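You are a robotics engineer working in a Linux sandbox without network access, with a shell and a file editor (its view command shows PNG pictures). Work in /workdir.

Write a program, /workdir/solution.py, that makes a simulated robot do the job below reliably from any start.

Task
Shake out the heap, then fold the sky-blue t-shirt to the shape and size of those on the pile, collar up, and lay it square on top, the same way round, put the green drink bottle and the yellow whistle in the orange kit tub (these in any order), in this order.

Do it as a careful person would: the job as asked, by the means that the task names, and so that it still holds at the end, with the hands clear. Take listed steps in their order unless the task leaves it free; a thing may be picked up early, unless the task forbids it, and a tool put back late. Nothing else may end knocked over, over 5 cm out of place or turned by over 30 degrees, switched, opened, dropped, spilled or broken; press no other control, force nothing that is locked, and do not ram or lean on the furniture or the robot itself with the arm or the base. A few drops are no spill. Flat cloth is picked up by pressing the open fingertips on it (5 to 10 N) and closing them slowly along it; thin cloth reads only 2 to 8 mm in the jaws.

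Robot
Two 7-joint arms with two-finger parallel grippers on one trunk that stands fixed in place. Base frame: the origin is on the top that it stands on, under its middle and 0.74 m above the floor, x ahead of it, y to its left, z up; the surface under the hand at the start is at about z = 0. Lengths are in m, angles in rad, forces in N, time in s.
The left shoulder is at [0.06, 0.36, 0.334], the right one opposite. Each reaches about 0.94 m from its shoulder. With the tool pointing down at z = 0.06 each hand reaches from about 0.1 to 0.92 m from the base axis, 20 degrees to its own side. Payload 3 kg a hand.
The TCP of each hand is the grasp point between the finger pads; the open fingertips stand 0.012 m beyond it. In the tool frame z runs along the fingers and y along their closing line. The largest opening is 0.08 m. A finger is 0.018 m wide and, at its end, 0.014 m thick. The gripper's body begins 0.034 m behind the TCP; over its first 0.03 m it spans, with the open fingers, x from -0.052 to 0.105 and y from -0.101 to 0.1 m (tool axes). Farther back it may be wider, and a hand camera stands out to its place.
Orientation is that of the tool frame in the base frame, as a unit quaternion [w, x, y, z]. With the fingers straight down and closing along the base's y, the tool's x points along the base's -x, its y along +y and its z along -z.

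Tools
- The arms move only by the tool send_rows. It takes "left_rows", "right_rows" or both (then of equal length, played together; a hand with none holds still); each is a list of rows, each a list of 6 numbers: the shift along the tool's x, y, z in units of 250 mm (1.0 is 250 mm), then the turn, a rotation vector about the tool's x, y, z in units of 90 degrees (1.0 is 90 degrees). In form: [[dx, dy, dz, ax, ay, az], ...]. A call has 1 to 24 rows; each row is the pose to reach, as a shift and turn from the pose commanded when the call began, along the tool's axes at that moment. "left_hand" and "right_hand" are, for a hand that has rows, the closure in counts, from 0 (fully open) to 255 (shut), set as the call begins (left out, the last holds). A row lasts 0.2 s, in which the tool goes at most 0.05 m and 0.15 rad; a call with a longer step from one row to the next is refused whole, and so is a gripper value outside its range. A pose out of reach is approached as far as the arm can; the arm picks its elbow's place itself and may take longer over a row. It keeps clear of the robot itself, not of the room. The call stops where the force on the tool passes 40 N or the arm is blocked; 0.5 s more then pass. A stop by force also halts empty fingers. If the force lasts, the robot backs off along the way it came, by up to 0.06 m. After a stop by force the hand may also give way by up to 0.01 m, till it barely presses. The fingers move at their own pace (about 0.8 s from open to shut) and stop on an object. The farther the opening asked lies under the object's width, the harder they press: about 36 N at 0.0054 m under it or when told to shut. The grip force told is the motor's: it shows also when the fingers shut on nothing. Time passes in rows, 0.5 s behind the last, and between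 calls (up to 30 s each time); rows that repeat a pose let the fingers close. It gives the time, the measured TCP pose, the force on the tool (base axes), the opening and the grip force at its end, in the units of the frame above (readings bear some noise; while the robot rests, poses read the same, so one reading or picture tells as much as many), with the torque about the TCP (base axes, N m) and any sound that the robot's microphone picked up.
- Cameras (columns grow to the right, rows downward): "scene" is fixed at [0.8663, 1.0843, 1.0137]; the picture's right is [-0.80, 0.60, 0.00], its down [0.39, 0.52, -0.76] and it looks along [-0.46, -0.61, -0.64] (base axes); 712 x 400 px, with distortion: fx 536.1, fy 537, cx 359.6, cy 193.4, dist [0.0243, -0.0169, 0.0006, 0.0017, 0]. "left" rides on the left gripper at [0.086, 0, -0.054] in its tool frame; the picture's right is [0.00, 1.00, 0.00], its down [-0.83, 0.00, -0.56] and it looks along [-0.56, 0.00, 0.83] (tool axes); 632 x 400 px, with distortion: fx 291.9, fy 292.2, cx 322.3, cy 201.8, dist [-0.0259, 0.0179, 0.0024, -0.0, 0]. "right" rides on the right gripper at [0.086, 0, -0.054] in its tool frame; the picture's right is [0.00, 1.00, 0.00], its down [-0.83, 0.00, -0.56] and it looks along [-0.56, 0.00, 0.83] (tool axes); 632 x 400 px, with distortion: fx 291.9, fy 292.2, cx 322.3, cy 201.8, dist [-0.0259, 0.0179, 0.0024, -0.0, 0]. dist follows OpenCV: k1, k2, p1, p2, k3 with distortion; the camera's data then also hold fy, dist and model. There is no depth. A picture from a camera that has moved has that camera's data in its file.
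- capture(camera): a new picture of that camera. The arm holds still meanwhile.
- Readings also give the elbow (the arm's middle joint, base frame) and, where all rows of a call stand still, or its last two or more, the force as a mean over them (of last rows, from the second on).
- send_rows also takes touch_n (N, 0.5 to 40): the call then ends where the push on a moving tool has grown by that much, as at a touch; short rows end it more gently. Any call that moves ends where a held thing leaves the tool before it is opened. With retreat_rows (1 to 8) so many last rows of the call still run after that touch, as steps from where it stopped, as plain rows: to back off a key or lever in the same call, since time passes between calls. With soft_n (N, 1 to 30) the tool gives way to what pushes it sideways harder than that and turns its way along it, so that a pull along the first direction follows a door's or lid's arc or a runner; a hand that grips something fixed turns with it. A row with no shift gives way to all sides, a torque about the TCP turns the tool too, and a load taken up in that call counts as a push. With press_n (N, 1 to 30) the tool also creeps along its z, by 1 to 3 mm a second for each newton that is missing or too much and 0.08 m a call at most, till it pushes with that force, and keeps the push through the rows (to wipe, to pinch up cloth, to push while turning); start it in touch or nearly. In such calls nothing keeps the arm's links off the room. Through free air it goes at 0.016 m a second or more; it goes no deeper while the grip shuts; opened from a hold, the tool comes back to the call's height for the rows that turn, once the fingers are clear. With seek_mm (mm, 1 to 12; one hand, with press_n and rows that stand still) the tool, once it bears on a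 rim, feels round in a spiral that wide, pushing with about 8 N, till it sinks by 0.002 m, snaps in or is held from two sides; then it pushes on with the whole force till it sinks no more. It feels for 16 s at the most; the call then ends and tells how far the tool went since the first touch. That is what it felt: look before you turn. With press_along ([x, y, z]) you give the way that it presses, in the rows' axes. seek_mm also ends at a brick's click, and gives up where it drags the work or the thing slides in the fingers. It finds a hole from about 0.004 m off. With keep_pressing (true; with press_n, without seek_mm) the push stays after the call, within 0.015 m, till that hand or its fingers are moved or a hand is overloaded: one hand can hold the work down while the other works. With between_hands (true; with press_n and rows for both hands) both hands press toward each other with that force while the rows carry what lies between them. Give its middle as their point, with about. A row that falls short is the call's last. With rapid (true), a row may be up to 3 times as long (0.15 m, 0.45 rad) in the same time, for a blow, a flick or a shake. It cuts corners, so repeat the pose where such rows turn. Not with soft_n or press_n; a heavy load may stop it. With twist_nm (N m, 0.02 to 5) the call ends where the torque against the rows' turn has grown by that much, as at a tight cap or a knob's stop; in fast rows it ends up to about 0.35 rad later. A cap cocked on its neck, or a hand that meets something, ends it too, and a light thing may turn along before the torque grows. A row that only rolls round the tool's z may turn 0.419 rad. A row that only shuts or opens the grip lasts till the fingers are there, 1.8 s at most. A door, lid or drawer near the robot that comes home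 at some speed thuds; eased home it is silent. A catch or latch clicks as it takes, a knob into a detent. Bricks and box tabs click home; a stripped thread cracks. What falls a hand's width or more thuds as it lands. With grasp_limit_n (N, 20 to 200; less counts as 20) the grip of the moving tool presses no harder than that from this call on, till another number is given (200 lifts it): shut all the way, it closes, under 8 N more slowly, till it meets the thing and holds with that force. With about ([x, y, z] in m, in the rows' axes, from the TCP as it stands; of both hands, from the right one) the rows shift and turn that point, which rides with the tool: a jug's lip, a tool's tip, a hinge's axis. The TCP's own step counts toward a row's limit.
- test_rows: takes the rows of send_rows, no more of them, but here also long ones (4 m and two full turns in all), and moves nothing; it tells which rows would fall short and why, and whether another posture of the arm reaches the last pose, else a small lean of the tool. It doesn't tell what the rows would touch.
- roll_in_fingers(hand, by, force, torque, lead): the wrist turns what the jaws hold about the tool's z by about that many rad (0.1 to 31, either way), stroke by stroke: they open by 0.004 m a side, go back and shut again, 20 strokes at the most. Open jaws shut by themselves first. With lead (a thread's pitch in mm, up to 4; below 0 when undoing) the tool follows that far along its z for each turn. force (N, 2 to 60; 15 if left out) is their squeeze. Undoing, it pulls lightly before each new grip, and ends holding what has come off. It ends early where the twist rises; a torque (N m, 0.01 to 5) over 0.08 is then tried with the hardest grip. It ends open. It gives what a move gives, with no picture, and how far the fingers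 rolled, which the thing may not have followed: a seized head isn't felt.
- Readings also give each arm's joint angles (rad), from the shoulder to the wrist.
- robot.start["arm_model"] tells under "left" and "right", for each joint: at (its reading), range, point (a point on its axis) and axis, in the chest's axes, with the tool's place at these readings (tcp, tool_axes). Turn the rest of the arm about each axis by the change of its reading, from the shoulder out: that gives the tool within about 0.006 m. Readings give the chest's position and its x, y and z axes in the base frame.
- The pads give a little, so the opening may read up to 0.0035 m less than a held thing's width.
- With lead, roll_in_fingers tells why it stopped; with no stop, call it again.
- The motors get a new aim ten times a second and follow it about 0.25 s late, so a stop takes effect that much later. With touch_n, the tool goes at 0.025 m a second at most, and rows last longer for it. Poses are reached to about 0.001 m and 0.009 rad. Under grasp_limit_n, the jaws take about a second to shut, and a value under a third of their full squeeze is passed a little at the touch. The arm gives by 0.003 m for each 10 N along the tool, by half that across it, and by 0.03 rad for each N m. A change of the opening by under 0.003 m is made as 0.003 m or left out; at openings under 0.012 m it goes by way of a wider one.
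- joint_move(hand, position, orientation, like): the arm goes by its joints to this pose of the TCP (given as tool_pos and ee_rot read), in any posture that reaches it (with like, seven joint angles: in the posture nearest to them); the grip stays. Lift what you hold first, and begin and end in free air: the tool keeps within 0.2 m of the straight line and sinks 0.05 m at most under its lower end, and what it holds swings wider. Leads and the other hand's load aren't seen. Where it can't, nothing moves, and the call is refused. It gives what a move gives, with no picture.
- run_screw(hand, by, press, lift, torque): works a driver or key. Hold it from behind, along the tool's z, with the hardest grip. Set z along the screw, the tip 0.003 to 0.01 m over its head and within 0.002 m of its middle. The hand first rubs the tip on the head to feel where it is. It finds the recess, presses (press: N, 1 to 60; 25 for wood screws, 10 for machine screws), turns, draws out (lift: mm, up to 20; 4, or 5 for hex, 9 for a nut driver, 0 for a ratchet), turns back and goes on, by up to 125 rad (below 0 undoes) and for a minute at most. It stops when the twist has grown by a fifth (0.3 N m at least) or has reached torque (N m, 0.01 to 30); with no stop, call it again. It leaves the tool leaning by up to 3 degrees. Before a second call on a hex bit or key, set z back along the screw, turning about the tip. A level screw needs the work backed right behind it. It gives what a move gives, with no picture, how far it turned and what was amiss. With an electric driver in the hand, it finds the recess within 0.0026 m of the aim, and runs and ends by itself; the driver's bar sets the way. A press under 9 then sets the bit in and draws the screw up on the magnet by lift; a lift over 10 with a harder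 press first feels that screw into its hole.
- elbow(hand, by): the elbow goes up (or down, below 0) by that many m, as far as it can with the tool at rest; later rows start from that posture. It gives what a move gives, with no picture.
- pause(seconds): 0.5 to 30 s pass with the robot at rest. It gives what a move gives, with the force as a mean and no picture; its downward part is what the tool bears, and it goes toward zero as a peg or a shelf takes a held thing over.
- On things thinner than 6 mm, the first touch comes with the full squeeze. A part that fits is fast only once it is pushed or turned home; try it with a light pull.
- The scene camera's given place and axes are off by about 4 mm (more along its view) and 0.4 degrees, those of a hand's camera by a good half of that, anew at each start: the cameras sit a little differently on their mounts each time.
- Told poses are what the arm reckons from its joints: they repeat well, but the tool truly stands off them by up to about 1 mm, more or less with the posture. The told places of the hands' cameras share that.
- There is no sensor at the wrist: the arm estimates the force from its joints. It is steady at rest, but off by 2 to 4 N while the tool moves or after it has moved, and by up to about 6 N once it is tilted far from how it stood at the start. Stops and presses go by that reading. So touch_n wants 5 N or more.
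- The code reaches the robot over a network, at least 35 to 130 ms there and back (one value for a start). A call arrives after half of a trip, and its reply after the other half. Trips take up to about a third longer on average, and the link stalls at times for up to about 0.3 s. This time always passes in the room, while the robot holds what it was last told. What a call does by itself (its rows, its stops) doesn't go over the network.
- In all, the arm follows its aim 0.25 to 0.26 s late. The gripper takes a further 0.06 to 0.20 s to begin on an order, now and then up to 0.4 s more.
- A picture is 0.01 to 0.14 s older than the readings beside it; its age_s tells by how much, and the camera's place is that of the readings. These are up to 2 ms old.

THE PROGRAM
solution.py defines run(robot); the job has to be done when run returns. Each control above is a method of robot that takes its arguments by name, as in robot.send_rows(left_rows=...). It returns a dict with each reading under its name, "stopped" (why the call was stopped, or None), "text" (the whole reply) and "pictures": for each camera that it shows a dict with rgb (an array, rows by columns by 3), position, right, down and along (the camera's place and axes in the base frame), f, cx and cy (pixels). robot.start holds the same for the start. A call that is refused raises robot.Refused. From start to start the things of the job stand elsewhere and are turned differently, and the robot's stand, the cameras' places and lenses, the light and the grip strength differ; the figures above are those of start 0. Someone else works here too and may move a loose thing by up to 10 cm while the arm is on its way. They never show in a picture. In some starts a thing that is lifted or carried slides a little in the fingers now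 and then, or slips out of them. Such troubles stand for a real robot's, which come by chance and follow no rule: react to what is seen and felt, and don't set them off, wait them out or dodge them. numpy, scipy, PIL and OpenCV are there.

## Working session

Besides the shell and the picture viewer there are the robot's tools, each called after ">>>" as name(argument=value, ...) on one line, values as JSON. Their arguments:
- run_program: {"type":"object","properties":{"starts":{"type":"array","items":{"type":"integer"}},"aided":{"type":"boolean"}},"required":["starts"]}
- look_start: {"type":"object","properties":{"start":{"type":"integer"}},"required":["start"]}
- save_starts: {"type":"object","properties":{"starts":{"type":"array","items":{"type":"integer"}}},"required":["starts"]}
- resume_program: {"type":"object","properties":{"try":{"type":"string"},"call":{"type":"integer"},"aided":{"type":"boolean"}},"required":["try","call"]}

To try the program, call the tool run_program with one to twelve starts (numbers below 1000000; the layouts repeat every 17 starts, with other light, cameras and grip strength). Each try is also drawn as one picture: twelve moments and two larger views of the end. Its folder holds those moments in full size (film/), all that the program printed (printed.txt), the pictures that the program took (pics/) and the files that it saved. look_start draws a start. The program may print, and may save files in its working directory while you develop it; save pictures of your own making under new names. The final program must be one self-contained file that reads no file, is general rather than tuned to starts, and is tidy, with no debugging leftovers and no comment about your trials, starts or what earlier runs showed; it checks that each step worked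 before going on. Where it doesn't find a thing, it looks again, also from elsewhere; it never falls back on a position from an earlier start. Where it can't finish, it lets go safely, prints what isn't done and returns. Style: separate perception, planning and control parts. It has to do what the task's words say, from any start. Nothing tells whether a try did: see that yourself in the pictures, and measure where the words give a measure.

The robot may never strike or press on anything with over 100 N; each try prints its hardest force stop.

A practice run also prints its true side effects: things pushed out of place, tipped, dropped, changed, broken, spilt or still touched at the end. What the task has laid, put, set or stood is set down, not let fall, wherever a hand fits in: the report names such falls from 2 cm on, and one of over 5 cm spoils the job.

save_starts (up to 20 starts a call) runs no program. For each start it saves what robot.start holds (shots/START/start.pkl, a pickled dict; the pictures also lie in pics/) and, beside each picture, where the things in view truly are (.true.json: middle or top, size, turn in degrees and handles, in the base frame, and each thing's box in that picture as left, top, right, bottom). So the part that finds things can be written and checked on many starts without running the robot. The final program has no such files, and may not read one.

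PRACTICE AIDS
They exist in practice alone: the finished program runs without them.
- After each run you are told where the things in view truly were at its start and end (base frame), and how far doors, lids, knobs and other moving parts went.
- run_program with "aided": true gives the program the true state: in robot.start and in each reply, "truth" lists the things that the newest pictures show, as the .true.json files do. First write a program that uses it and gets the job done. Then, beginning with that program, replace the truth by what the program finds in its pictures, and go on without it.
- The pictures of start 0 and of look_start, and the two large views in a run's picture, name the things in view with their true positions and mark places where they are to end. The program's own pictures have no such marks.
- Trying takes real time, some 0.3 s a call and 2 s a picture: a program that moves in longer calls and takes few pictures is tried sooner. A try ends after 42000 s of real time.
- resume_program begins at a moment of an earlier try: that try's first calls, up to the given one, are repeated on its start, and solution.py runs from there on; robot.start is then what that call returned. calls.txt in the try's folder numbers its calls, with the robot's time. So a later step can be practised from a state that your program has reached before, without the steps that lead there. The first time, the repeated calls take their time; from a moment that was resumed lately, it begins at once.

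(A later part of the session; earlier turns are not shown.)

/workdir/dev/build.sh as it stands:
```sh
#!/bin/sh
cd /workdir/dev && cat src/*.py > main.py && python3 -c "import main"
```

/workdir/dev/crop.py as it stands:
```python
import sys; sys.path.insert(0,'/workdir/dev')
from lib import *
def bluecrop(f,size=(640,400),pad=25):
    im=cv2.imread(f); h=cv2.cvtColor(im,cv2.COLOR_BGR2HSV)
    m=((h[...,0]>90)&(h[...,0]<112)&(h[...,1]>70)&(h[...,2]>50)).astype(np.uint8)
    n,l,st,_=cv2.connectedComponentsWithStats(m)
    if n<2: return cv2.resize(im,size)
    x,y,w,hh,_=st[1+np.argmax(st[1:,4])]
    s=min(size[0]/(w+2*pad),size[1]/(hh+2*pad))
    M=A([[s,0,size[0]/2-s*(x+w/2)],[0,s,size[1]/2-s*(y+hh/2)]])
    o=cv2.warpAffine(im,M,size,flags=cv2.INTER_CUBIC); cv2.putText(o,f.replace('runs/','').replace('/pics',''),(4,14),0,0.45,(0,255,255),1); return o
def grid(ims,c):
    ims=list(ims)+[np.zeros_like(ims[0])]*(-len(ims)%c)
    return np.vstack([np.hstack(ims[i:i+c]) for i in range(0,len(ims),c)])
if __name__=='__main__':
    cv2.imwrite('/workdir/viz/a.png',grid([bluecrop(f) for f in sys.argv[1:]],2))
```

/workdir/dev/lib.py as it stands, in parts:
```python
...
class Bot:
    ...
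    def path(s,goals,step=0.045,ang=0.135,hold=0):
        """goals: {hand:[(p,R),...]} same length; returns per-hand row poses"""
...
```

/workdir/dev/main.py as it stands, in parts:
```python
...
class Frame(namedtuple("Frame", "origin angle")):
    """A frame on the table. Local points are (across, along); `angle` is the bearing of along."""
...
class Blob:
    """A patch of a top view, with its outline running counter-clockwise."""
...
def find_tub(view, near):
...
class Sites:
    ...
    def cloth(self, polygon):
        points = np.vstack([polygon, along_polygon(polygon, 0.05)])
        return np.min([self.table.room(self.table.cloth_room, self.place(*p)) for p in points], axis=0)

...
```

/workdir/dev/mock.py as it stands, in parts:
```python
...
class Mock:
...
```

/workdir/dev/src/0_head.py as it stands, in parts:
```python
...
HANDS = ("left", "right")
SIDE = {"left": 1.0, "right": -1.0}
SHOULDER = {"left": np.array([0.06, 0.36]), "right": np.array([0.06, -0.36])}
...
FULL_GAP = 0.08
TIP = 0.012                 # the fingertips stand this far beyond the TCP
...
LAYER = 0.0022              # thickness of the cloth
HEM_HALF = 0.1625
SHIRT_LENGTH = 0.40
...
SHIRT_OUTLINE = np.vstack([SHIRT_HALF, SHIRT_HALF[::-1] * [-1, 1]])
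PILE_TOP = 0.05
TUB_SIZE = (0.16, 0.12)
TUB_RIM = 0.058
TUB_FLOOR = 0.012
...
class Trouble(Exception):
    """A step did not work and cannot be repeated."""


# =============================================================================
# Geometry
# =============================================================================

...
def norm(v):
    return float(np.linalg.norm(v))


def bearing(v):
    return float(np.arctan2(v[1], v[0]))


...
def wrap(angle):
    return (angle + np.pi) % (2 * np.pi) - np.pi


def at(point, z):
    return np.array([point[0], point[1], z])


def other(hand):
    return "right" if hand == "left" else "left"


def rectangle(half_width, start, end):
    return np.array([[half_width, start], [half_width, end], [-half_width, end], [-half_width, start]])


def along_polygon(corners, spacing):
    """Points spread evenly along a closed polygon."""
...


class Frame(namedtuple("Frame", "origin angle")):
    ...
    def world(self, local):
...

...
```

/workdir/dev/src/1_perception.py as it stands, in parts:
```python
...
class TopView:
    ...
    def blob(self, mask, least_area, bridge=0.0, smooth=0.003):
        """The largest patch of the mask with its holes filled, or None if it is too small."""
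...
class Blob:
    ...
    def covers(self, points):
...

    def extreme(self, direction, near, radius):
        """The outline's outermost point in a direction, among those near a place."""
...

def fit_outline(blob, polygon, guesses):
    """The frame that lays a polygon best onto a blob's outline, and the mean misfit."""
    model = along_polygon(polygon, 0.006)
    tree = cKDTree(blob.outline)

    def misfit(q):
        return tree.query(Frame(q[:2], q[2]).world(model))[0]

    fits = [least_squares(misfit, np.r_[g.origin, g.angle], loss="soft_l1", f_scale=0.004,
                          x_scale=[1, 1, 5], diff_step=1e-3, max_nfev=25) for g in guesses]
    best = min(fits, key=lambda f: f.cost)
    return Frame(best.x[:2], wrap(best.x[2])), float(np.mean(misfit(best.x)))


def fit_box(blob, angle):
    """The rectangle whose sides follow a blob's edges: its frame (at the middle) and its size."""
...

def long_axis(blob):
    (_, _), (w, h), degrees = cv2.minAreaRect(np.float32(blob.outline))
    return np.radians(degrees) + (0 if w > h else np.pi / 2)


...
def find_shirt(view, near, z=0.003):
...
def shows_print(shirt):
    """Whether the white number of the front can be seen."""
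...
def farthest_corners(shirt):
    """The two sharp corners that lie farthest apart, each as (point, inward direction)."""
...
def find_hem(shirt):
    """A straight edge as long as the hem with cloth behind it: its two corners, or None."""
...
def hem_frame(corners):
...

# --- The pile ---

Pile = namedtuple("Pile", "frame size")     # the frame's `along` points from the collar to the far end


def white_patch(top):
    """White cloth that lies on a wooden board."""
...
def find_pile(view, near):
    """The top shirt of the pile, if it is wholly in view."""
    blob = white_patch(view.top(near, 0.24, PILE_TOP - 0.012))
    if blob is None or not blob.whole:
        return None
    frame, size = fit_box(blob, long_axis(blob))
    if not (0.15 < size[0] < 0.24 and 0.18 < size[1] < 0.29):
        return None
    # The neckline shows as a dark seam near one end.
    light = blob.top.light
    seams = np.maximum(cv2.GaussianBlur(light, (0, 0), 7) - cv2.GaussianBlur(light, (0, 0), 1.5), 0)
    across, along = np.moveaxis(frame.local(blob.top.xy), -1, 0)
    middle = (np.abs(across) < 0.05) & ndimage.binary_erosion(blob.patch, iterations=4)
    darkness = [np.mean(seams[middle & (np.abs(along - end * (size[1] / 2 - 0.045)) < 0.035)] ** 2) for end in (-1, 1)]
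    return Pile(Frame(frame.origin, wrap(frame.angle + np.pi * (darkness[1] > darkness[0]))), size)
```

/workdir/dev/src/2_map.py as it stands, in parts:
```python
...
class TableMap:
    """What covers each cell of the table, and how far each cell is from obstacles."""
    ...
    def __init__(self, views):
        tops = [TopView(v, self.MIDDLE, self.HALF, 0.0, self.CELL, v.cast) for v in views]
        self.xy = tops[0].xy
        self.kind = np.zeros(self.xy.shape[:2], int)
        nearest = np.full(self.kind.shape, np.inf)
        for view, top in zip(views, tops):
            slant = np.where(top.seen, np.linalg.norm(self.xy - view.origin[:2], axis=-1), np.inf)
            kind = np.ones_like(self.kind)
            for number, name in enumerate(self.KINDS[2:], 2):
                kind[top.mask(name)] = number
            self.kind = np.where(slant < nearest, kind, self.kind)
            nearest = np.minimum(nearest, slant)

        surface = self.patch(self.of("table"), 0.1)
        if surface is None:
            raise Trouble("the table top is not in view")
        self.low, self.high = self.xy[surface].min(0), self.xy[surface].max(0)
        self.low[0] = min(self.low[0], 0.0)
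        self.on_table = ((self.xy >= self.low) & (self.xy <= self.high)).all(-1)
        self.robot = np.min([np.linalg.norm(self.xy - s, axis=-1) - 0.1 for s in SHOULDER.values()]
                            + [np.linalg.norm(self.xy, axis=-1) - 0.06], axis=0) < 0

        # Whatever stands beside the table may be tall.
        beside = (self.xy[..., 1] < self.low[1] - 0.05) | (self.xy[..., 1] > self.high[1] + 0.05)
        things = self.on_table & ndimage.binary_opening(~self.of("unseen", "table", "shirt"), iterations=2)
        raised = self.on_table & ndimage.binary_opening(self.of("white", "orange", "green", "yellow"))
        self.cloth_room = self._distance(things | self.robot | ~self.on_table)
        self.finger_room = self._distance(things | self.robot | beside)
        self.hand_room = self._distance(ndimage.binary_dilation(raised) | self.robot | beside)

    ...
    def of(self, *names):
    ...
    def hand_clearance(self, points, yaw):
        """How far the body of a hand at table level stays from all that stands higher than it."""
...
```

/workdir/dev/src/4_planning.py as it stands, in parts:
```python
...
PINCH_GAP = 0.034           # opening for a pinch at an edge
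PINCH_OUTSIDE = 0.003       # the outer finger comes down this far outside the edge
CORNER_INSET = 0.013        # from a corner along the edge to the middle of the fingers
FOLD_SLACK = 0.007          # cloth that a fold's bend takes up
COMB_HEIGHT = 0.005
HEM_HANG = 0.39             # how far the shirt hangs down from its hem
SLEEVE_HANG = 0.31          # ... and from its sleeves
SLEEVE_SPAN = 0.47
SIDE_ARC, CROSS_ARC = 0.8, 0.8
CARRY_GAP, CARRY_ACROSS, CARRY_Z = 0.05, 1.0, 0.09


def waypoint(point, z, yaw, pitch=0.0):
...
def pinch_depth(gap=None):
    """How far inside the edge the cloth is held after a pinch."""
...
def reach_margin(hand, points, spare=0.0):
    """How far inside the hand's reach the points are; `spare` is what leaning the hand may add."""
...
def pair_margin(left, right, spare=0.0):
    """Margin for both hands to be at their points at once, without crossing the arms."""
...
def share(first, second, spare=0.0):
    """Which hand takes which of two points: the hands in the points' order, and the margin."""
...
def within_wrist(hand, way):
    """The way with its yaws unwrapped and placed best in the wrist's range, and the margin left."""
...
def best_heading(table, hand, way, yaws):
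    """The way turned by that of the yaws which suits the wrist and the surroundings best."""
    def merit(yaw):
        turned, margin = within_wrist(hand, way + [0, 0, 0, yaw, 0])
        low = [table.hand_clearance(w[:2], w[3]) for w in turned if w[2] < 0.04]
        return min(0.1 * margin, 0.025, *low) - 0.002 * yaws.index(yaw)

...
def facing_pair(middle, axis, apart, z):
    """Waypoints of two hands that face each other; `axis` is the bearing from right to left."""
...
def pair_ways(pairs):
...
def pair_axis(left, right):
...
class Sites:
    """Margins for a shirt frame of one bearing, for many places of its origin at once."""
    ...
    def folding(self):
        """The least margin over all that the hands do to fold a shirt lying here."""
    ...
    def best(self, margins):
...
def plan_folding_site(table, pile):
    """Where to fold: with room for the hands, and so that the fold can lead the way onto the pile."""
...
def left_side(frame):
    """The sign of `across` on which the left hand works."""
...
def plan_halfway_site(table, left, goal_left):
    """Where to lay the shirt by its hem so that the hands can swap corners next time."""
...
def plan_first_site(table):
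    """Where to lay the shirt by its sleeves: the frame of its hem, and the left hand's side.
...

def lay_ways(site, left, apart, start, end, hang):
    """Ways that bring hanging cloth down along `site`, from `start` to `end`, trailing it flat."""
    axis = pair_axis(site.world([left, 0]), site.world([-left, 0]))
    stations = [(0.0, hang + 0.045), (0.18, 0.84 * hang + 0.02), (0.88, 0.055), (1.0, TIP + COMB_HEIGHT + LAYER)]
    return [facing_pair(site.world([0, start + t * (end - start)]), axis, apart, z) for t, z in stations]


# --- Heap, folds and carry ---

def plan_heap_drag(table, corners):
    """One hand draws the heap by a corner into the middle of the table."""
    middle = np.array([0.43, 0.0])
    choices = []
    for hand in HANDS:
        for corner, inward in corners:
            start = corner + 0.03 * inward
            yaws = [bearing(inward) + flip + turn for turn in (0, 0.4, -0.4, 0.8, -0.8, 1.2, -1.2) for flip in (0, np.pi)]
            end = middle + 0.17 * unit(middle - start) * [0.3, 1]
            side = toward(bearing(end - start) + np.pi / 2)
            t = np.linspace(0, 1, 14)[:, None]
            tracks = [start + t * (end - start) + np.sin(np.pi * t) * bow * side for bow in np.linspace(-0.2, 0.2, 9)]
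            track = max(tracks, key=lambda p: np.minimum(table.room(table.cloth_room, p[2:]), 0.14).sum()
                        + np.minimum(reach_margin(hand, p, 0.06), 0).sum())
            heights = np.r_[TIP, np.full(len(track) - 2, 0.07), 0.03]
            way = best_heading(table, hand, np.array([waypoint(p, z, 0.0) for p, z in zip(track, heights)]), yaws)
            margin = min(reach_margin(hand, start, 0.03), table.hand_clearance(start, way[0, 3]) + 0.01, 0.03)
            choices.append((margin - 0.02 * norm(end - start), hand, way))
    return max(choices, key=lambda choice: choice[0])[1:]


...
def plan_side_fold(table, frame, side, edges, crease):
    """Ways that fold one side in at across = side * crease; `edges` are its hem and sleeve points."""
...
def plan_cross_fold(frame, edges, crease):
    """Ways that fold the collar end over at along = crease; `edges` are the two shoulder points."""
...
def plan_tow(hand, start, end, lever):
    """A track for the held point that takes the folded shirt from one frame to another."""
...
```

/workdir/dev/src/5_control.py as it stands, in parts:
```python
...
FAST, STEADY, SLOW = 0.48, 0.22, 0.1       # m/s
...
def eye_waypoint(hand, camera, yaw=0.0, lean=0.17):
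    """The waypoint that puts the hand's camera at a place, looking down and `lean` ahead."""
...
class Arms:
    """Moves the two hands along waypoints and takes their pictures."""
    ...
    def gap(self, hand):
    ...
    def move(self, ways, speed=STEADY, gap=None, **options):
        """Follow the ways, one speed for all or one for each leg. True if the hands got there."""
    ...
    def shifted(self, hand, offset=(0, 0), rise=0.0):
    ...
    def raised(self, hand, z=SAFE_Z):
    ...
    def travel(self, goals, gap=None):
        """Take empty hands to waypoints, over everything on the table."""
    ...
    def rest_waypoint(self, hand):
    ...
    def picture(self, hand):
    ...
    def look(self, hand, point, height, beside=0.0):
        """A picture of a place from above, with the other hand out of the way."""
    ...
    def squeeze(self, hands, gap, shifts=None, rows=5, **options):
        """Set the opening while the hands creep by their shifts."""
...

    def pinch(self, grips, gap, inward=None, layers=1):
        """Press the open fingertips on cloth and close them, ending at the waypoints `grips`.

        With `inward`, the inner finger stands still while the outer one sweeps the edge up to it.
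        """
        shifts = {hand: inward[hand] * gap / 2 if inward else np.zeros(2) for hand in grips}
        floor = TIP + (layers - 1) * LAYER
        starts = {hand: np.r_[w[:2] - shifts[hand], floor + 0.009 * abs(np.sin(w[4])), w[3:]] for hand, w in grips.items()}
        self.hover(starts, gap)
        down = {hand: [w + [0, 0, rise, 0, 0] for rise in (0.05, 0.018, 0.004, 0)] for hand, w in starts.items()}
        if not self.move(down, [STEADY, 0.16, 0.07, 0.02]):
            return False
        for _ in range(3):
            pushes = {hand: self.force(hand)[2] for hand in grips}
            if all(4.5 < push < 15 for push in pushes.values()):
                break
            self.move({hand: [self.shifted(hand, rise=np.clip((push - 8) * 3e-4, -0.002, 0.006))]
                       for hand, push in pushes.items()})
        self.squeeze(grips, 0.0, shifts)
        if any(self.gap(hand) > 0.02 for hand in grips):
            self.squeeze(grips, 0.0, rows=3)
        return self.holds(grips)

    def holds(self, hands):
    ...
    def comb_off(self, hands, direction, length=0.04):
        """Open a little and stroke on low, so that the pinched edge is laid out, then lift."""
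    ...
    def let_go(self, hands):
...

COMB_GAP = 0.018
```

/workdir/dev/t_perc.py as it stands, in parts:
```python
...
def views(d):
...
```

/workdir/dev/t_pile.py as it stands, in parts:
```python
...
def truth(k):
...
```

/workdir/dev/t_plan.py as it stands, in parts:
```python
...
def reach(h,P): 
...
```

View /workdir/viz/a.png

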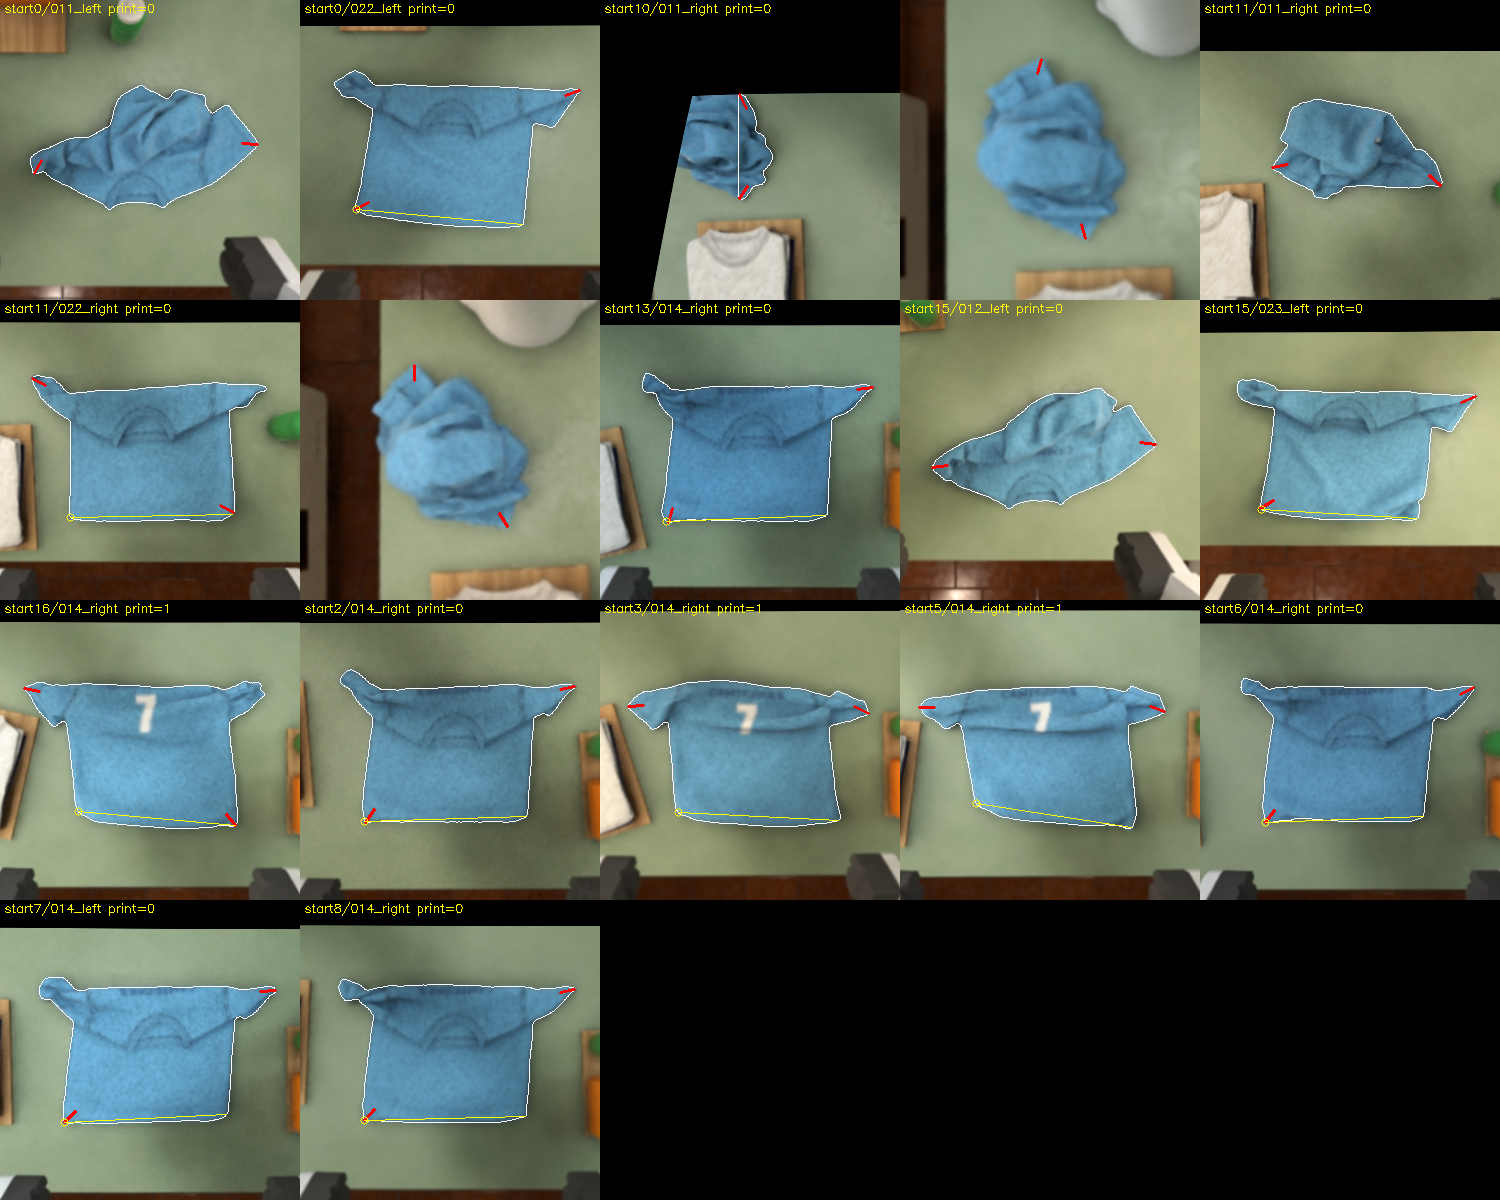

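```bash
cd /workdir/dev/src && python3 - <<'E'
import re
p=open('1_perception.py').read()
p=p.replace('''def long_axis(blob):''','''def bounding_box(blob, angle):
    """Like `fit_box`, but round the blob's outermost points."""
    frame, _ = fit_box(blob, angle)
    low, high = np.percentile(frame.local(blob.outline), [1.5, 98.5], axis=0)
    return Box(frame.shifted(*(low + high) / 2), high - low)


def edge_point(blob, frame, axis, sign, level):
    """The outermost point of a blob along a frame's axis, where the other coordinate is `level`."""
    local = frame.local(blob.points)
    off = np.abs(local[:, 1 - axis] - level)
    row = local[off < off.min() + 0.004]
    point = row.mean(0)
    point[axis] = sign * np.max(sign * row[:, axis])
    return frame.world(point)


def long_axis(blob):''')
p=p.replace('''def fit_outline(blob''','''Box = namedtuple("Box", "frame size")       # of a folded shirt: `along` points from the collar to the fold


def fit_outline(blob''')
p=p.replace('''Pile = namedtuple("Pile", "frame size")     # the frame's `along` points from the collar to the far end


''','')
p=p.replace("frame, size = fit_box(blob, long_axis(blob))\n    if not (0.15","frame, size = bounding_box(blob, long_axis(blob))\n    if not (0.15")
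p=p.replace("return Pile(Frame","return Box(Frame")
p=p.replace('''# --- The pile ---
''','''def fit_flat_shirt(shirt, hem):
    """The frame of a shirt that lies flat, with its origin on the hem; None if it is not flat."""
    frame, misfit = fit_outline(shirt, SHIRT_OUTLINE, [hem])
    body = along_polygon(np.vstack([SHIRT_BODY, SHIRT_BODY[::-1] * [-1, 1]]), 0.01)
    return frame if misfit < 0.012 and shirt.covers(frame.world(body)).mean() > 0.95 else None


def side_points(shirt, frame, side):
    """Where to take one side of the shirt: at its hem corner and at the tip of its sleeve."""
    corner = frame.local(shirt.extreme(side * frame.across - frame.along, frame.world([side * HEM_HALF, 0]), 0.06))
    tip = frame.local(shirt.extreme(side * frame.across + 0.2 * frame.along, frame.world([side * 0.2, 0.33]), 0.1))
    return [edge_point(shirt, frame, 0, side, along) for along in (corner[1] + CORNER_INSET, tip[1] - CORNER_INSET)]


# --- The pile ---
''')
open('1_perception.py','w').write(p)

p=open('0_head.py').read()
p=p.replace('''PILE_TOP = 0.05''','''# ... and the part of it that has to be there for the shirt to count as flat.
SHIRT_BODY = np.array([[0.14, 0.015], [0.135, 0.25], [0.125, 0.355], [0.07, 0.375], [0.05, 0.33]])
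CORNER_INSET = 0.013        # from a corner along the edge to the middle of the fingers
PILE_TOP = 0.05''')
p=p.replace('''    """A step did not work and cannot be repeated."""
''','''    """A step did not work and cannot be repeated."""


class Spoilt(Exception):
    """The shirt has to be spread out again."""
''')
open('0_head.py','w').write(p)

p=open('2_map.py').read()
p=p.replace('self.of("white", "orange", "green", "yellow")','self.of("white", "orange", "green")')
p=p.replace('''        self.on_table =''','''        self.middle = np.array([0.43, np.clip((self.low[1] + self.high[1]) / 2, -0.06, 0.06)])
        self.on_table =''')
open('2_map.py','w').write(p)

p=open('4_planning.py').read()
p=p.replace("CORNER_INSET = 0.013        # from a corner along the edge to the middle of the fingers\n","")
p=p.replace("COMB_HEIGHT = 0.005\n","COMB_HEIGHT = 0.005\nCOMB_GAP = 0.018\nHEAP_GAP = 0.05\n")
p=p.replace("if w[2] < 0.04]","if w[2] < 0.025]")
p=p.replace("return min(0.1 * margin, 0.025, *low)","return min([0.1 * margin, 0.025] + low)")
p=p.replace('''    middle = np.array([0.43, 0.0])
    choices = []''','''    middle, choices = table.middle, []''')
a=p.index('def lay_ways'); b=p.index('# --- Heap, folds')
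p=p[:a]+'''def plan_lay(points, site, left, apart, start, end, hang):
    """Ways for two hands that take cloth at `points`, shake it out and trail it flat onto a site.

    Returns the ways in four stages: the pinch, the lift, the stretch, and the shake with the lay.
    `apart` is the hands' distance before and after the stretch.
    """
    first, last = pair_axis(points["left"], points["right"]), pair_axis(site.world([left, 0]), site.world([-left, 0]))
    middle, span = (points["left"] + points["right"]) / 2, norm(points["left"] - points["right"])
    over, top = site.world([0, start + 0.3 * (end - start)]), hang + 0.09
    turns = np.linspace(0, 1, 2 + int(abs(last - first) / 0.3))[1:]
    lift = [facing_pair(middle, first, span, 0.12), facing_pair(middle, first, apart[0], hang + 0.04)]
    lift += [facing_pair(middle + t * (over - middle), first + t * (last - first), apart[0], top) for t in turns]
    shake = [facing_pair(over, last, apart[1], top + rise) for rise in (0.09, -0.01, 0.08, 0.0)]
    stations = [(0.0, hang + 0.045), (0.18, 0.84 * hang + 0.02), (0.88, 0.055), (1.0, TIP + COMB_HEIGHT + LAYER)]
    lay = [facing_pair(site.world([0, start + t * (end - start)]), last, apart[1] - 0.02 * t * (apart[1] > 0.4), z)
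           for t, z in stations]
    stages = [[facing_pair(middle, first, span, TIP)], lift, [facing_pair(over, last, apart[1], top)], shake + lay]
    ways = pair_ways([pair for stage in stages for pair in stage])
    ends = np.cumsum([len(stage) for stage in stages])
    return [{hand: way[end - len(stage):end] for hand, way in ways.items()} for stage, end in zip(stages, ends)]


'''+p[b:]
p+='''

def plan_pull(table, hand, package, lever, normal, track, angles, heights):
    """A way that takes the folded shirt at `lever`, closing along `normal`, and draws it along a track."""
    way = np.array([waypoint(p, z, angle - angles[0]) for p, z, angle in zip(track, heights, angles)])
    yaw = bearing(package.frame.world(normal) - package.frame.origin) + np.pi / 2
    return best_heading(table, hand, way, [yaw, yaw + np.pi])


# --- The kit ---

def choose_hand(*points):
    return max(HANDS, key=lambda hand: min(reach_margin(hand, point) for point in points))


def plan_parking(table, hand, keep_off):
    """A free place for the bottle, far from where the shirt is handled."""
    spots = table.xy[table.of("table") & table.on_table]
    margins = [table.room(table.cloth_room, spots) - 0.065, table.room(table.hand_room, spots) - 0.11,
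               reach_margin(hand, spots) - 0.01, spots[:, 0] - 0.2]
    margins += [np.linalg.norm(spots - point, axis=1) - distance for point, distance in keep_off]
    merit = np.minimum(np.min(margins, axis=0), 0.015) + 0.15 * np.abs(spots[:, 1] - table.middle[1])
    return spots[np.argmax(merit)]


def plan_transfer(table, hand, item, grip_z, goal, goal_yaws):
    """The grasp and the release: of the headings that fit the thing, those that suit the arm best."""
    yaws = [item.angle + k * np.pi / 4 for k in range(0, 8, 1 if item.standing else 4)]
    choices = []
    for yaw in yaws:
        for turn in (wrap(goal_yaw - yaw) for goal_yaw in goal_yaws):
            way, margin = within_wrist(hand, [waypoint(item.point, grip_z, yaw), waypoint(goal, goal[2], yaw + turn)])
            room = [table.hand_clearance(w[:2], w[3]) + 0.05 * (w[2] > 0.1) for w in way if w[2] < 0.025 or w[2] > 0.1]
            outward = sum(np.cos(w[3] - bearing(w[:2] - SHOULDER[hand])) for w in way)
            choices.append((min([0.1 * margin, 0.03] + room) + 0.002 * outward, way))
    return max(choices, key=lambda choice: choice[0])[1]
'''
open('4_planning.py','w').write(p)

p=open('5_control.py').read()
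p=p.replace("\n\nCOMB_GAP = 0.018\n","")
p+='''
    def feel_down(self, hand, z):
        """Lower the hand slowly until it touches something, but not below z."""
        drop = self.place[hand][2] - z
        self.move({hand: [self.shifted(hand, rise=-drop)]}, 0.025, touch_n=6)
        return bool(self.reading["stopped"])

'''
open('5_control.py','w').write(p)
E
cat > 6_job.py <<'E'

# =============================================================================
# The job
# =============================================================================

Kit = namedtuple("Kit", "name material least_area find widths")
BOTTLE = Kit("bottle", "green", 8e-4, find_bottle, (0.03, 0.062))
WHISTLE = Kit("whistle", "yellow", 2e-4, find_whistle, (0.008, 0.052))


class Eyes:
    """Looks for the things, from other places too if need be."""

    ASIDE = ((0, 0), (-0.04, 0.05), (0.04, -0.05))

    def __init__(self, arms):
        self.arms, self.table = arms, None

    def survey(self, shift=(0, 0)):
        cameras = {"left": (0.33, 0.36, 0.62), "right": (0.33, -0.30, 0.62)}
        self.arms.travel({hand: eye_waypoint(hand, np.add(cameras[hand], at(shift, 0))) for hand in HANDS}, FULL_GAP)
        self.table = TableMap([self.arms.picture(hand) for hand in HANDS])

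    def _search(self, name, material, least_area, inspect, near=None):
        """Find a thing on the map, then inspect it from close by."""
        for attempt, shift in enumerate(self.ASIDE * 2):
            if attempt:
                self.survey(shift)
            spot = self.table.spot(material, least_area) if near is None or attempt else near
            found = None if spot is None else inspect(spot + shift)
            if found is not None:
                return found
        raise Trouble(f"the {name} cannot be found")

    def _over(self, point, height, beside=0.0):
        hand = max(HANDS, key=lambda h: -abs(norm(point[:2] - SHOULDER[h]) - 0.42))
        return self.arms.look(hand, point, height, beside)

    def pile(self):
        return self._search("pile", "white", 0.008, lambda spot: find_pile(self._over(spot, 0.45), spot))

    def tub(self):
        return self._search("tub", "orange", 0.004, lambda spot: find_tub(self._over(spot, 0.42), spot))

    def item(self, kit, near=None):
        def inspect(spot):
            return kit.find([self._over(spot, 0.40, beside) for beside in (-0.06, 0.06)], spot)

        return self._search(kit.name, kit.material, kit.least_area, inspect, near)

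    def shirt(self, near=None, height=0.62, z=0.003):
        def inspect(spot):
            shirt = find_shirt(self._over(spot, height), spot, z)
            if shirt is not None and not shirt.whole:
                shirt = find_shirt(self._over(shirt.centre, height + 0.08), shirt.centre, z)
            return shirt if shirt is not None and shirt.whole else None

        return self._search("shirt", "shirt", 0.008, inspect, near)


class ShirtWork:
    """Shakes out, folds and stacks the shirt."""

    def __init__(self, arms, eyes, pile):
        self.arms, self.eyes, self.pile = arms, eyes, pile
        self.table = eyes.table
        self.site = plan_folding_site(self.table, pile)
        self.shaken = False

    def do(self):
        for _ in range(3):
            try:
                return self.stack(self.fold(*self.spread()))
            except Spoilt as spoilt:
                print("Spreading the shirt out again:", spoilt)
                self.eyes.survey()
        raise Trouble("the shirt does not come out neatly")

    # --- Spreading ---

    def spread(self):
        """Get the shirt to lie flat, back up, where it can be folded."""
        near = None
        for _ in range(8):
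            shirt = self.eyes.shirt(near, 0.62 if self.shaken else 0.45)
            hem = find_hem(shirt) if self.shaken else None
            if hem is not None:
                frame = fit_flat_shirt(shirt, hem_frame(hem))
                if (frame is not None and not shows_print(shirt) and abs(wrap(frame.angle - self.site.angle)) < 0.3
                        and Sites(self.table, frame.angle, frame.origin[None]).folding()[0] > -0.005):
                    return frame, shirt
            near = None if hem is None else self._lay_by_hem(hem, shows_print(shirt))
            if near is None:
                near = self._shake_out(shirt)
        raise Trouble("the shirt does not come to lie flat")

    def _within_reach(self, points):
        axis = pair_axis(points["left"], points["right"])
        return (pair_margin(points["left"], points["right"], 0.02) > 0
                and all(self.table.hand_clearance(points[hand], axis - np.pi * (hand == "left")) > -0.012
                        and self.table.room(self.table.finger_room, points[hand]) > 0.015 for hand in HANDS))

    def _shake_out(self, shirt):
        """Shake the shirt out by its two farthest corners; returns where it then lies."""
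        corners = farthest_corners(shirt)
        tips = [corner + 0.03 * inward for corner, inward in corners]
        points = dict(zip(share(*tips)[0], tips))
        if not self._within_reach(points):
            return self._drag(corners)
        site, left = plan_first_site(self.table)
        loose = min(norm(tips[0] - tips[1]), SLEEVE_SPAN - 0.04)
        loose = loose if self.shaken else max(loose, 0.38)
        stages = plan_lay(points, site, left, (loose, SLEEVE_SPAN), -0.05, 0.3, SLEEVE_HANG)
        if not self._hang_and_lay(stages, HEAP_GAP, None):
            return shirt.centre
        self.arms.let_go(HANDS)
        self.shaken = True
        return site.world([0, 0.16])

    def _drag(self, corners):
        hand, way = plan_heap_drag(self.table, corners)
        held = self.arms.pinch({hand: way[0]}, HEAP_GAP) and self.arms.move({hand: way[1:]})
        self.arms.let_go([hand])
        return way[-4 if held else 0][:2]

    def _lay_by_hem(self, corners, front_up):
        """Lay the shirt back up by its hem; returns where it then lies, or None if out of reach."""
        hem = hem_frame(corners)
        grips = {side: corner + pinch_depth() * hem.along - side * CORNER_INSET * hem.across
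                 for side, corner in zip((-1, 1), corners)}
        site, left = self.site, left_side(self.site)
        taken = -left if front_up else left
        if not self._within_reach({"left": grips[taken], "right": grips[-taken]}):
            site, left, taken = plan_halfway_site(self.table, -left, left), -left, -taken
        points = {"left": grips[taken], "right": grips[-taken]}
        if not self._within_reach(points):
            return None
        apart = max(norm(grips[1] - grips[-1]), 2 * (HEM_HALF - CORNER_INSET) - 0.012)
        stages = plan_lay(points, site, left, (apart, apart), SHIRT_LENGTH + 0.02, pinch_depth(), HEM_HANG)
        if not self._hang_and_lay(stages, PINCH_GAP, dict.fromkeys(HANDS, hem.along)):
            return hem.world([0, 0.2])
        self.arms.comb_off(HANDS, -site.along)
        return site.world([0, 0.2])

    def _hang_and_lay(self, stages, gap, inward):
        grips, lift, stretch, lay = stages
        arms = self.arms
        if arms.pinch({hand: way[0] for hand, way in grips.items()}, gap, inward) and arms.move(lift, FAST):
            if norm(stretch["left"][0] - lift["left"][-1]) > 0.005 and not arms.move(stretch, 0.025, touch_n=6):
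                lay = narrowed(lay, norm(arms.place["left"][:2] - arms.place["right"][:2]) - 0.015)
            if arms.holds(HANDS) and arms.move(lay, [FAST] * 5 + [LAY_SPEED] * 2 + [STEADY]):
                return True
        arms.set_down(HANDS)
        return False

    # --- Folding ---

    def fold(self, frame, shirt):
        """Fold both sides in and the collar end over the hem; returns the folded shirt's box."""
        width, length = self.pile.size
        for side in (1, -1):
            crease = width / 2 - SIDE_BEND
            edges = side_points(shirt, frame, side)
            self._turn_over(plan_side_fold(self.table, frame, side, edges, crease), -side * frame.across)
            shirt = self.eyes.shirt(frame.world([0, 0.2]), z=0.005)
            if np.percentile(side * frame.local(shirt.points)[:, 0], 99.5) > width / 2 + 0.035:
                raise Spoilt("a side is not folded in")
        strip = bounding_box(shirt, frame.angle)
        edges = [edge_point(shirt, strip.frame, 1, 1, side * max(strip.size[0] / 2 - 0.017, 0.076)) for side in (-1, 1)]
        crease = strip.size[1] / 2 - length + CROSS_BEND
        self._turn_over(plan_cross_fold(strip.frame, edges, crease), -strip.frame.along, 2)
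        shirt = self.eyes.shirt(strip.frame.world([0, crease - length / 2]), 0.42, 0.008)
        package = bounding_box(shirt, strip.frame.angle)
        if np.abs(package.size - self.pile.size).max() > SIZE_TOLERANCE:
            raise Spoilt("the folded shirt is not of the pile's size")
        return package

    def _turn_over(self, ways, direction, layers=1):
        grips = {hand: way[0] for hand, way in ways.items()}
        for _ in range(2):
            if self.arms.pinch(grips, PINCH_GAP, dict.fromkeys(ways, direction), layers):
                break
            self.arms.let_go(ways)
        else:
            raise Spoilt("an edge does not come into the fingers")
        if not self.arms.move({hand: way[1:] for hand, way in ways.items()}, FOLD_SPEED):
            self.arms.set_down(ways)
            raise Spoilt("an edge has slipped out of the fingers")
        self.arms.comb_off(ways, direction)

    # --- Stacking ---

    def stack(self, package):
        """Draw the folded shirt onto the pile, the fold leading, and square it up there."""
        pile = self.pile.frame
        side = np.sign(wrap(package.frame.angle - pile.angle)) * CARRY_ACROSS
        lever = np.array([side * (package.size[0] / 2 - 0.025), package.size[1] / 2 - pinch_depth(CARRY_GAP)])
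        hand = choose_hand(package.frame.world(lever), pile.world(lever))
        track, angles = plan_tow(hand, package.frame, pile, lever)
        heights = np.interp(np.linspace(0, 1, len(track)), [0, 0.15, 0.85, 1], [TIP, CARRY_Z, CARRY_Z, PILE_TOP + 0.024])
        self._pull(hand, plan_pull(self.table, hand, package, lever, [0, 1], track, angles, heights),
                   -package.frame.along, pile.along, 0.0)
        for _ in range(NUDGES + 1):
            shirt = self.eyes.shirt(pile.origin, 0.45, PILE_TOP + 0.005)
            package = bounding_box(shirt, pile.angle)
            corners = rectangle(package.size[0] / 2, -package.size[1] / 2, package.size[1] / 2)
            if np.abs(pile.world(corners) - package.frame.world(corners)).max() < 0.01 or _ == NUDGES:
                return
            self._nudge(package)

    def _nudge(self, package):
        """Pull the shirt on the pile by the edge that has the farthest to go outward."""
        half, pile = package.size / 2, self.pile.frame
        choices = []
        for normal in np.array([[0, 1], [1, 0], [-1, 0], [0, -1]]):
            for place in (-1, 0, 1):
                lever = normal * (half - pinch_depth(CARRY_GAP)) + place * normal[::-1] * (half - 0.03)
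                outward = package.frame.world(normal) - package.frame.origin
                step = pile.world(lever) - package.frame.world(lever)
                choices.append((step @ outward + 0.003 * (place == 0) - 0.004 * (normal[1] < 0), lever, normal, outward))
        _, lever, normal, outward = max(choices, key=lambda choice: choice[0])
        hand = choose_hand(pile.world(lever))
        track = np.linspace(package.frame.world(lever), pile.world(lever), 3)
        angles = package.frame.angle + np.linspace(0, wrap(pile.angle - package.frame.angle), 3)
        heights = PILE_TOP + np.array([TIP, 0.028, 0.024])
        self._pull(hand, plan_pull(self.table, hand, package, lever, normal, track, angles, heights),
                   -outward, outward, PILE_TOP)

    def _pull(self, hand, way, inward, onward, support):
        if self.arms.pinch({hand: way[0]}, CARRY_GAP, {hand: inward}, 3, support):
            if self.arms.move({hand: way[1:]}, CARRY_SPEED):
                return self.arms.comb_off([hand], onward) if CARRY_COMB else self.arms.let_go([hand])
        self.arms.let_go([hand])


class KitWork:
    """Clears the bottle out of the way, and packs the tub."""

    def __init__(self, arms, eyes):
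        self.arms, self.eyes = arms, eyes

    def park_bottle(self):
        table = self.eyes.table
        spots = [(table.spot(material, area), distance) for material, area, distance in
                 (("orange", 0.004, 0.16), ("yellow", 2e-4, 0.18), ("white", 0.008, 0.4), ("shirt", 0.008, 0.4))]
        keep_off = [(spot, distance) for spot, distance in spots if spot is not None]
        for _ in range(3):
            bottle = self.eyes.item(BOTTLE)
            hand = choose_hand(bottle.point, keep_off[0][0])
            place = plan_parking(table, hand, keep_off)
            done = self._transfer(BOTTLE, bottle, hand, at(place, 0.0), np.arange(8) * np.pi / 4)
            self.eyes.survey()
            if done:
                return
        raise Trouble("the bottle cannot be moved out of the way")

    def pack(self):
        self.eyes.survey()
        for kit in (WHISTLE, BOTTLE):
            for _ in range(4):
                tub = self.eyes.tub().frame
                item = self.eyes.item(kit)
                if np.all(np.abs(tub.local(item.point)) < np.array(TUB_SIZE[::-1]) / 2):
                    break
                place = {"whistle": (0.024, 0.042), "bottle": (-0.008, -0.028 * item.standing)}[kit.name]
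                yaws = tub.angle + np.arange(0, 4, 1 if item.standing else 2) * np.pi / 2
                goal = at(tub.world(place), TUB_FLOOR)
                self._transfer(kit, item, choose_hand(item.point, goal), goal, yaws)
                self.eyes.survey()
            else:
                raise Trouble(f"the {kit.name} is not in the tub")

    def _transfer(self, kit, item, hand, goal, goal_yaws):
        """Take a thing and set it down on the surface at `goal`. True if it was held all the way."""
        arms = self.arms
        grip_z = 0.128 if item.standing else 0.032 if kit is BOTTLE else TIP
        grasp, release = plan_transfer(self.eyes.table, hand, item, grip_z, goal + [0, 0, grip_z], goal_yaws)
        arms.travel({hand: grasp + [0, 0, 0.09, 0, 0], other(hand): arms.rest_waypoint(other(hand))},
                    FULL_GAP if kit is BOTTLE else 0.055)
        arms.picture(hand)
        arms.move({hand: [grasp + [0, 0, 0.035, 0, 0]]})
        if arms.feel_down(hand, grip_z - 0.002):
            arms.move({hand: [arms.shifted(hand, rise=0.004)]})
        arms.squeeze([hand], 0.0)
        held = kit.widths[0] < arms.gap(hand) < kit.widths[1]
        if held:
            width, release[2] = arms.gap(hand), goal[2] + arms.place[hand][2]
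            over = np.r_[release[:2], arms.place[hand][2] + TUB_RIM + 0.03, release[3:]]
            held = arms.move({hand: [arms.raised(hand, over[2]), over, release + [0, 0, 0.012, 0, 0]]})
            if held:
                arms.feel_down(hand, release[2] - 0.016)
                arms.squeeze([hand], min(width + 0.012, FULL_GAP), rows=4)
        if not held:
            arms.squeeze([hand], FULL_GAP, rows=4)
        arms.move({hand: [arms.shifted(hand, rise=0.07)]})
        return held


def run(robot):
    arms = Arms(robot)
    eyes = Eyes(arms)
    kit = KitWork(arms, eyes)
    left_to_do = ["the shirt is not folded on the pile", "the bottle and the whistle are not both in the tub"]
    try:
        eyes.survey()
        kit.park_bottle()
        ShirtWork(arms, eyes, eyes.pile()).do()
        left_to_do.pop(0)
        kit.pack()
        left_to_do.pop(0)
    except (Trouble, robot.Refused) as trouble:
        print(f"Not done, since {trouble}: " + "; ".join(left_to_do))
        arms.set_down(HANDS)
    arms.travel({hand: arms.rest_waypoint(hand) for hand in HANDS}, FULL_GAP)
E
python3 - <<'E'
p=open('4_planning.py').read()
p=p.replace("CARRY_GAP, CARRY_ACROSS, CARRY_Z = 0.05, 1.0, 0.09\n","CARRY_GAP, CARRY_ACROSS, CARRY_Z = 0.04, 0.0, 0.09\nCARRY_SPEED, CARRY_COMB, NUDGES = 0.15, True, 2\nLAY_SPEED, FOLD_SPEED = 0.3, 0.2\nSIDE_BEND, CROSS_BEND = 0.003, 0.008\nSIZE_TOLERANCE = 0.022\n")
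p=p.replace('''# --- Heap, folds''','''def narrowed(ways, apart):
    """The ways of two hands, brought no farther apart than that."""
    span = ways["left"][:, :2] - ways["right"][:, :2]
    excess = span * np.maximum(1 - apart / np.linalg.norm(span, axis=1, keepdims=True), 0) / 2
    return {hand: way - SIDE[hand] * np.pad(excess, ((0, 0), (0, 3))) for hand, way in ways.items()}


# --- Heap, folds''')
open('4_planning.py','w').write(p)
p=open('5_control.py').read()
p=p.replace("def pinch(self, grips, gap, inward=None, layers=1):","def pinch(self, grips, gap, inward=None, layers=1, support=0.0):").replace("floor = TIP + (layers - 1) * LAYER","floor = support + TIP + (layers - 1) * LAYER")
p=p.replace('''    def feel_down(''','''    def set_down(self, hands):
        """Bring whatever the hands still hold down to the table and let go of it."""
        for hand in hands:
            if 0.0012 < self.gap(hand) < 0.062 and self.place[hand][2] > 0.1:
                self.move({hand: [self.shifted(hand, rise=0.1 - self.place[hand][2])]})
        self.let_go(hands)

    def feel_down(''')
open('5_control.py','w').write(p)
E
cd .. && ./build.sh && echo ok
```

```text
ok
```

```bash
cd /workdir/dev && cat > stub.py <<'E'
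"""Synthetic shirt pictures, so that the job's motions can be rehearsed without cloth."""
import numpy as np, cv2
def poly_blob(M,poly,printed=False):
    class Top: pass
    t=Top(); t.cell=0.0015; t.corner=poly.mean(0)-0.42; n=560
    t.xy=t.corner+t.cell*np.moveaxis(np.indices((n,n)),0,-1); t.seen=np.ones((n,n),bool)
    m=np.zeros((n,n),np.uint8); cv2.fillPoly(m,[np.int32((poly-t.corner)/t.cell)[:,::-1]],1)
    mm=m.copy()
    if printed: mm[265:295,265:295]=0
    t.mask=lambda k:mm>0
    return M.Blob(t,m>0)
def rehearse(M,eyes,front_up,real_shirt=None):
    """replaces eyes.shirt by a sequence of ideal states"""
    st={'poly':None,'print':False,'n':0}; real=real_shirt or eyes.shirt
    def shirt(near=None,height=0.62,z=0.003):
        if st['poly'] is None: return real(near,height,z)
        eyes._over(near,height); return poly_blob(M,st['poly'],st['print'])
    eyes.shirt=shirt
    lay=M.plan_lay
    def plan_lay(points,site,left,apart,start,end,hang):
        print('  lay at',site.origin.round(2),round(np.degrees(site.angle)),'left',left,flush=True)
        if hang==M.SLEEVE_HANG:
            h=np.array([[.1625,0],[.155,.25],[.24,.31]]); st['poly']=site.world(np.vstack([h,h[::-1]*[-1,1]])); st['print']=front_up
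        else: st['poly']=site.world(M.SHIRT_OUTLINE); st['print']=False; st['site']=site
        return lay(points,site,left,apart,start,end,hang)
    M.plan_lay=plan_lay
    drag=M.plan_heap_drag
    def plan_heap_drag(table,corners):
        hand,way=drag(table,corners); print('  drag',hand,way[0].round(2),way[-1].round(2),flush=True)
        F=M.Frame(way[-1,:2],M.bearing(way[-4,:2]-way[-1,:2])); st['poly']=F.world([[0,-0.03],[.1,.15],[.1,.25],[0,.42],[-.1,.25],[-.1,.15]])
        return hand,way
    M.plan_heap_drag=plan_heap_drag
    sf=M.plan_side_fold
    def plan_side_fold(table,frame,side,edges,crease):
        P=frame.local(st['poly']); P[:,0]=side*np.minimum(side*P[:,0],0.095); st['poly']=frame.world(P); return sf(table,frame,side,edges,crease)
    M.plan_side_fold=plan_side_fold
    cf=M.plan_cross_fold
    def plan_cross_fold(frame,edges,crease):
        st['poly']=frame.world(M.rectangle(0.095,crease-0.222,crease+0.008)); return cf(frame,edges,crease)
    M.plan_cross_fold=plan_cross_fold
    tw=M.plan_tow
    def plan_tow(hand,start,end,lever):
        st['poly']=M.Frame(end.world([0.014,-0.005]),end.angle+0.03).world(M.rectangle(0.095,-.115,.115)); r=tw(hand,start,end,lever)
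        print('  tow',hand,r[0][0].round(2),r[0][15].round(2),r[0][-1].round(2),'angle err',round(np.degrees(M.wrap(r[1][-1]-end.angle)),1),flush=True); return r
    M.plan_tow=plan_tow
E
cat > t_job.py <<'E'
import sys,importlib,time,glob; sys.path.insert(0,'/workdir/dev')
import numpy as np
from mock import Mock
from t_perc import views
from t_pile import truth
import main as M, stub
from scipy import ndimage
for k in map(int,sys.argv[1:]):
  for front in (False,True):
    importlib.reload(M); t0=time.time(); R=Mock(k); V=views(f'/workdir/runs/005_start{k}')[:2]
    rep=R.reply
    def reply():
        r=rep(); r['left_force']=r['right_force']=[0,0,8]; return r
    R.reply=reply
    arms=M.Arms(R); arms.picture=lambda h:None; eyes=M.Eyes(arms); T0=M.TableMap(V)
    g=ndimage.binary_dilation(T0.of('green'),iterations=9)&~T0.of('orange','wood','yellow')
    class M2(M.TableMap):
        def of(s,*n):
            s.kind[g]=2; return M.TableMap.of(s,*n)
    eyes.table=M2(V)
    w=truth(k).get('folded white t-shirt'); c=eyes.table.spot('white',0.008)
    pile=M.Box(M.Frame(c if k!=15 else np.array([0.1,0.57]),np.pi if k in (0,15) else 0.05),np.array([0.189,0.229]))
    def heap(near,h,z):
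        s=eyes.table.spot('shirt',0.008); eyes._over(s,h); return max([M.find_shirt(v,s) for v in V if M.find_shirt(v,s)],key=lambda b:b.area)
    print('start',k,'front',front); stub.rehearse(M,eyes,front,heap)
    W=M.ShirtWork(arms,eyes,pile)
    try: W.do()
    except M.Trouble as e: print('TROUBLE',e)
    print('  calls',R.n,'t %.0f'%R.t,'cpu %.0f'%(time.time()-t0),'bad',len(R.bad),[b for i,b in enumerate(R.bad) if i==0 or R.bad[i-1][0]!=b[0]])
E
timeout 560 python3 t_job.py 2 7 11 0
```

```text
start 2 front False
  lay at [0.51 0.02] -100 left 1
  lay at [0.28 0.07] -42 left -1.0
  tow right [ 0.39 -0.03] [ 0.41 -0.36] [ 0.55 -0.49] angle err -45.7
  calls 54 t 107 cpu 2 bad 0 []
start 2 front True
  lay at [0.51 0.02] -100 left 1
  lay at [0.28 0.07] -42 left -1.0
  tow right [ 0.39 -0.03] [ 0.41 -0.36] [ 0.55 -0.49] angle err -45.7
  calls 54 t 108 cpu 2 bad 0 []
start 7 front False
  lay at [0.46 0.17] -90 left -1
  lay at [0.33 0.2 ] -20 left -1.0
  tow right [0.47 0.15] [ 0.49 -0.17] [ 0.58 -0.33] angle err -58.6
  calls 54 t 117 cpu 3 bad 0 []
start 7 front True
  lay at [0.46 0.17] -90 left -1
  lay at [0.33 0.2 ] -20 left -1.0
  tow right [0.47 0.15] [ 0.49 -0.17] [ 0.58 -0.33] angle err -58.6
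  calls 54 t 117 cpu 2 bad 0 []
start 11 front False
  drag right [ 0.35 -0.4   0.01  0.5   0.  ] [0.44 0.23 0.03 0.5  0.  ]
  drag left [ 0.17 -0.06  0.01 -2.32  0.  ] [ 0.48  0.13  0.03 -2.32  0.  ]
  drag left [ 0.48  0.13  0.01 -1.58  0.  ] [ 0.4  -0.08  0.03 -1.58  0.  ]
  drag left [ 0.4  -0.08  0.01 -0.75  0.  ] [ 0.44  0.23  0.03 -0.75  0.  ]
  drag left [ 0.08  0.08  0.01 -2.77  0.  ] [ 0.48  0.05  0.03 -2.77  0.  ]
  drag left [ 0.48  0.05  0.01 -2.28  0.  ] [ 0.38  0.1   0.03 -2.28  0.  ]
  drag left [ 0.38  0.1   0.01 -1.87  0.  ] [ 0.47 -0.04  0.03 -1.87  0.  ]
  drag left [ 0.47 -0.05  0.01 -2.92  0.  ] [ 0.41  0.22  0.03 -2.92  0.  ]
TROUBLE the shirt does not come to lie flat
  calls 57 t 115 cpu 1 bad 0 []
start 11 front True
  drag right [ 0.35 -0.4   0.01  0.5   0.  ] [0.44 0.23 0.03 0.5  0.  ]
  drag left [ 0.17 -0.06  0.01 -2.32  0.  ] [ 0.48  0.13  0.03 -2.32  0.  ]
  drag left [ 0.48  0.13  0.01 -1.58  0.  ] [ 0.4  -0.08  0.03 -1.58  0.  ]
  drag left [ 0.4  -0.08  0.01 -0.75  0.  ] [ 0.44  0.23  0.03 -0.75  0.  ]
  drag left [ 0.08  0.08  0.01 -2.77  0.  ] [ 0.48  0.05  0.03 -2.77  0.  ]
  drag left [ 0.48  0.05  0.01 -2.28  0.  ] [ 0.38  0.1   0.03 -2.28  0.  ]
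  drag left [ 0.38  0.1   0.01 -1.87  0.  ] [ 0.47 -0.04  0.03 -1.87  0.  ]
  drag left [ 0.47 -0.05  0.01 -2.92  0.  ] [ 0.41  0.22  0.03 -2.92  0.  ]
TROUBLE the shirt does not come to lie flat
  calls 57 t 115 cpu 2 bad 0 []
start 0 front False
  drag left [ 0.29  0.6   0.01 -2.71  0.  ] [ 0.44 -0.1   0.03 -2.71  0.  ]
  lay at [ 0.5  -0.01] 100 left 1
  lay at [ 0.58 -0.02] 128 left 1.0
  tow left [0.49 0.1 ] [0.35 0.51] [0.04 0.58] angle err -2.4
  calls 62 t 136 cpu 3 bad 0 []
start 0 front True
  drag left [ 0.29  0.6   0.01 -2.71  0.  ] [ 0.44 -0.1   0.03 -2.71  0.  ]
  lay at [ 0.5  -0.01] 100 left 1
  lay at [ 0.58 -0.02] 128 left 1.0
  tow left [0.49 0.1 ] [0.35 0.51] [0.04 0.58] angle err -2.4
  calls 62 t 137 cpu 3 bad 0 []
```

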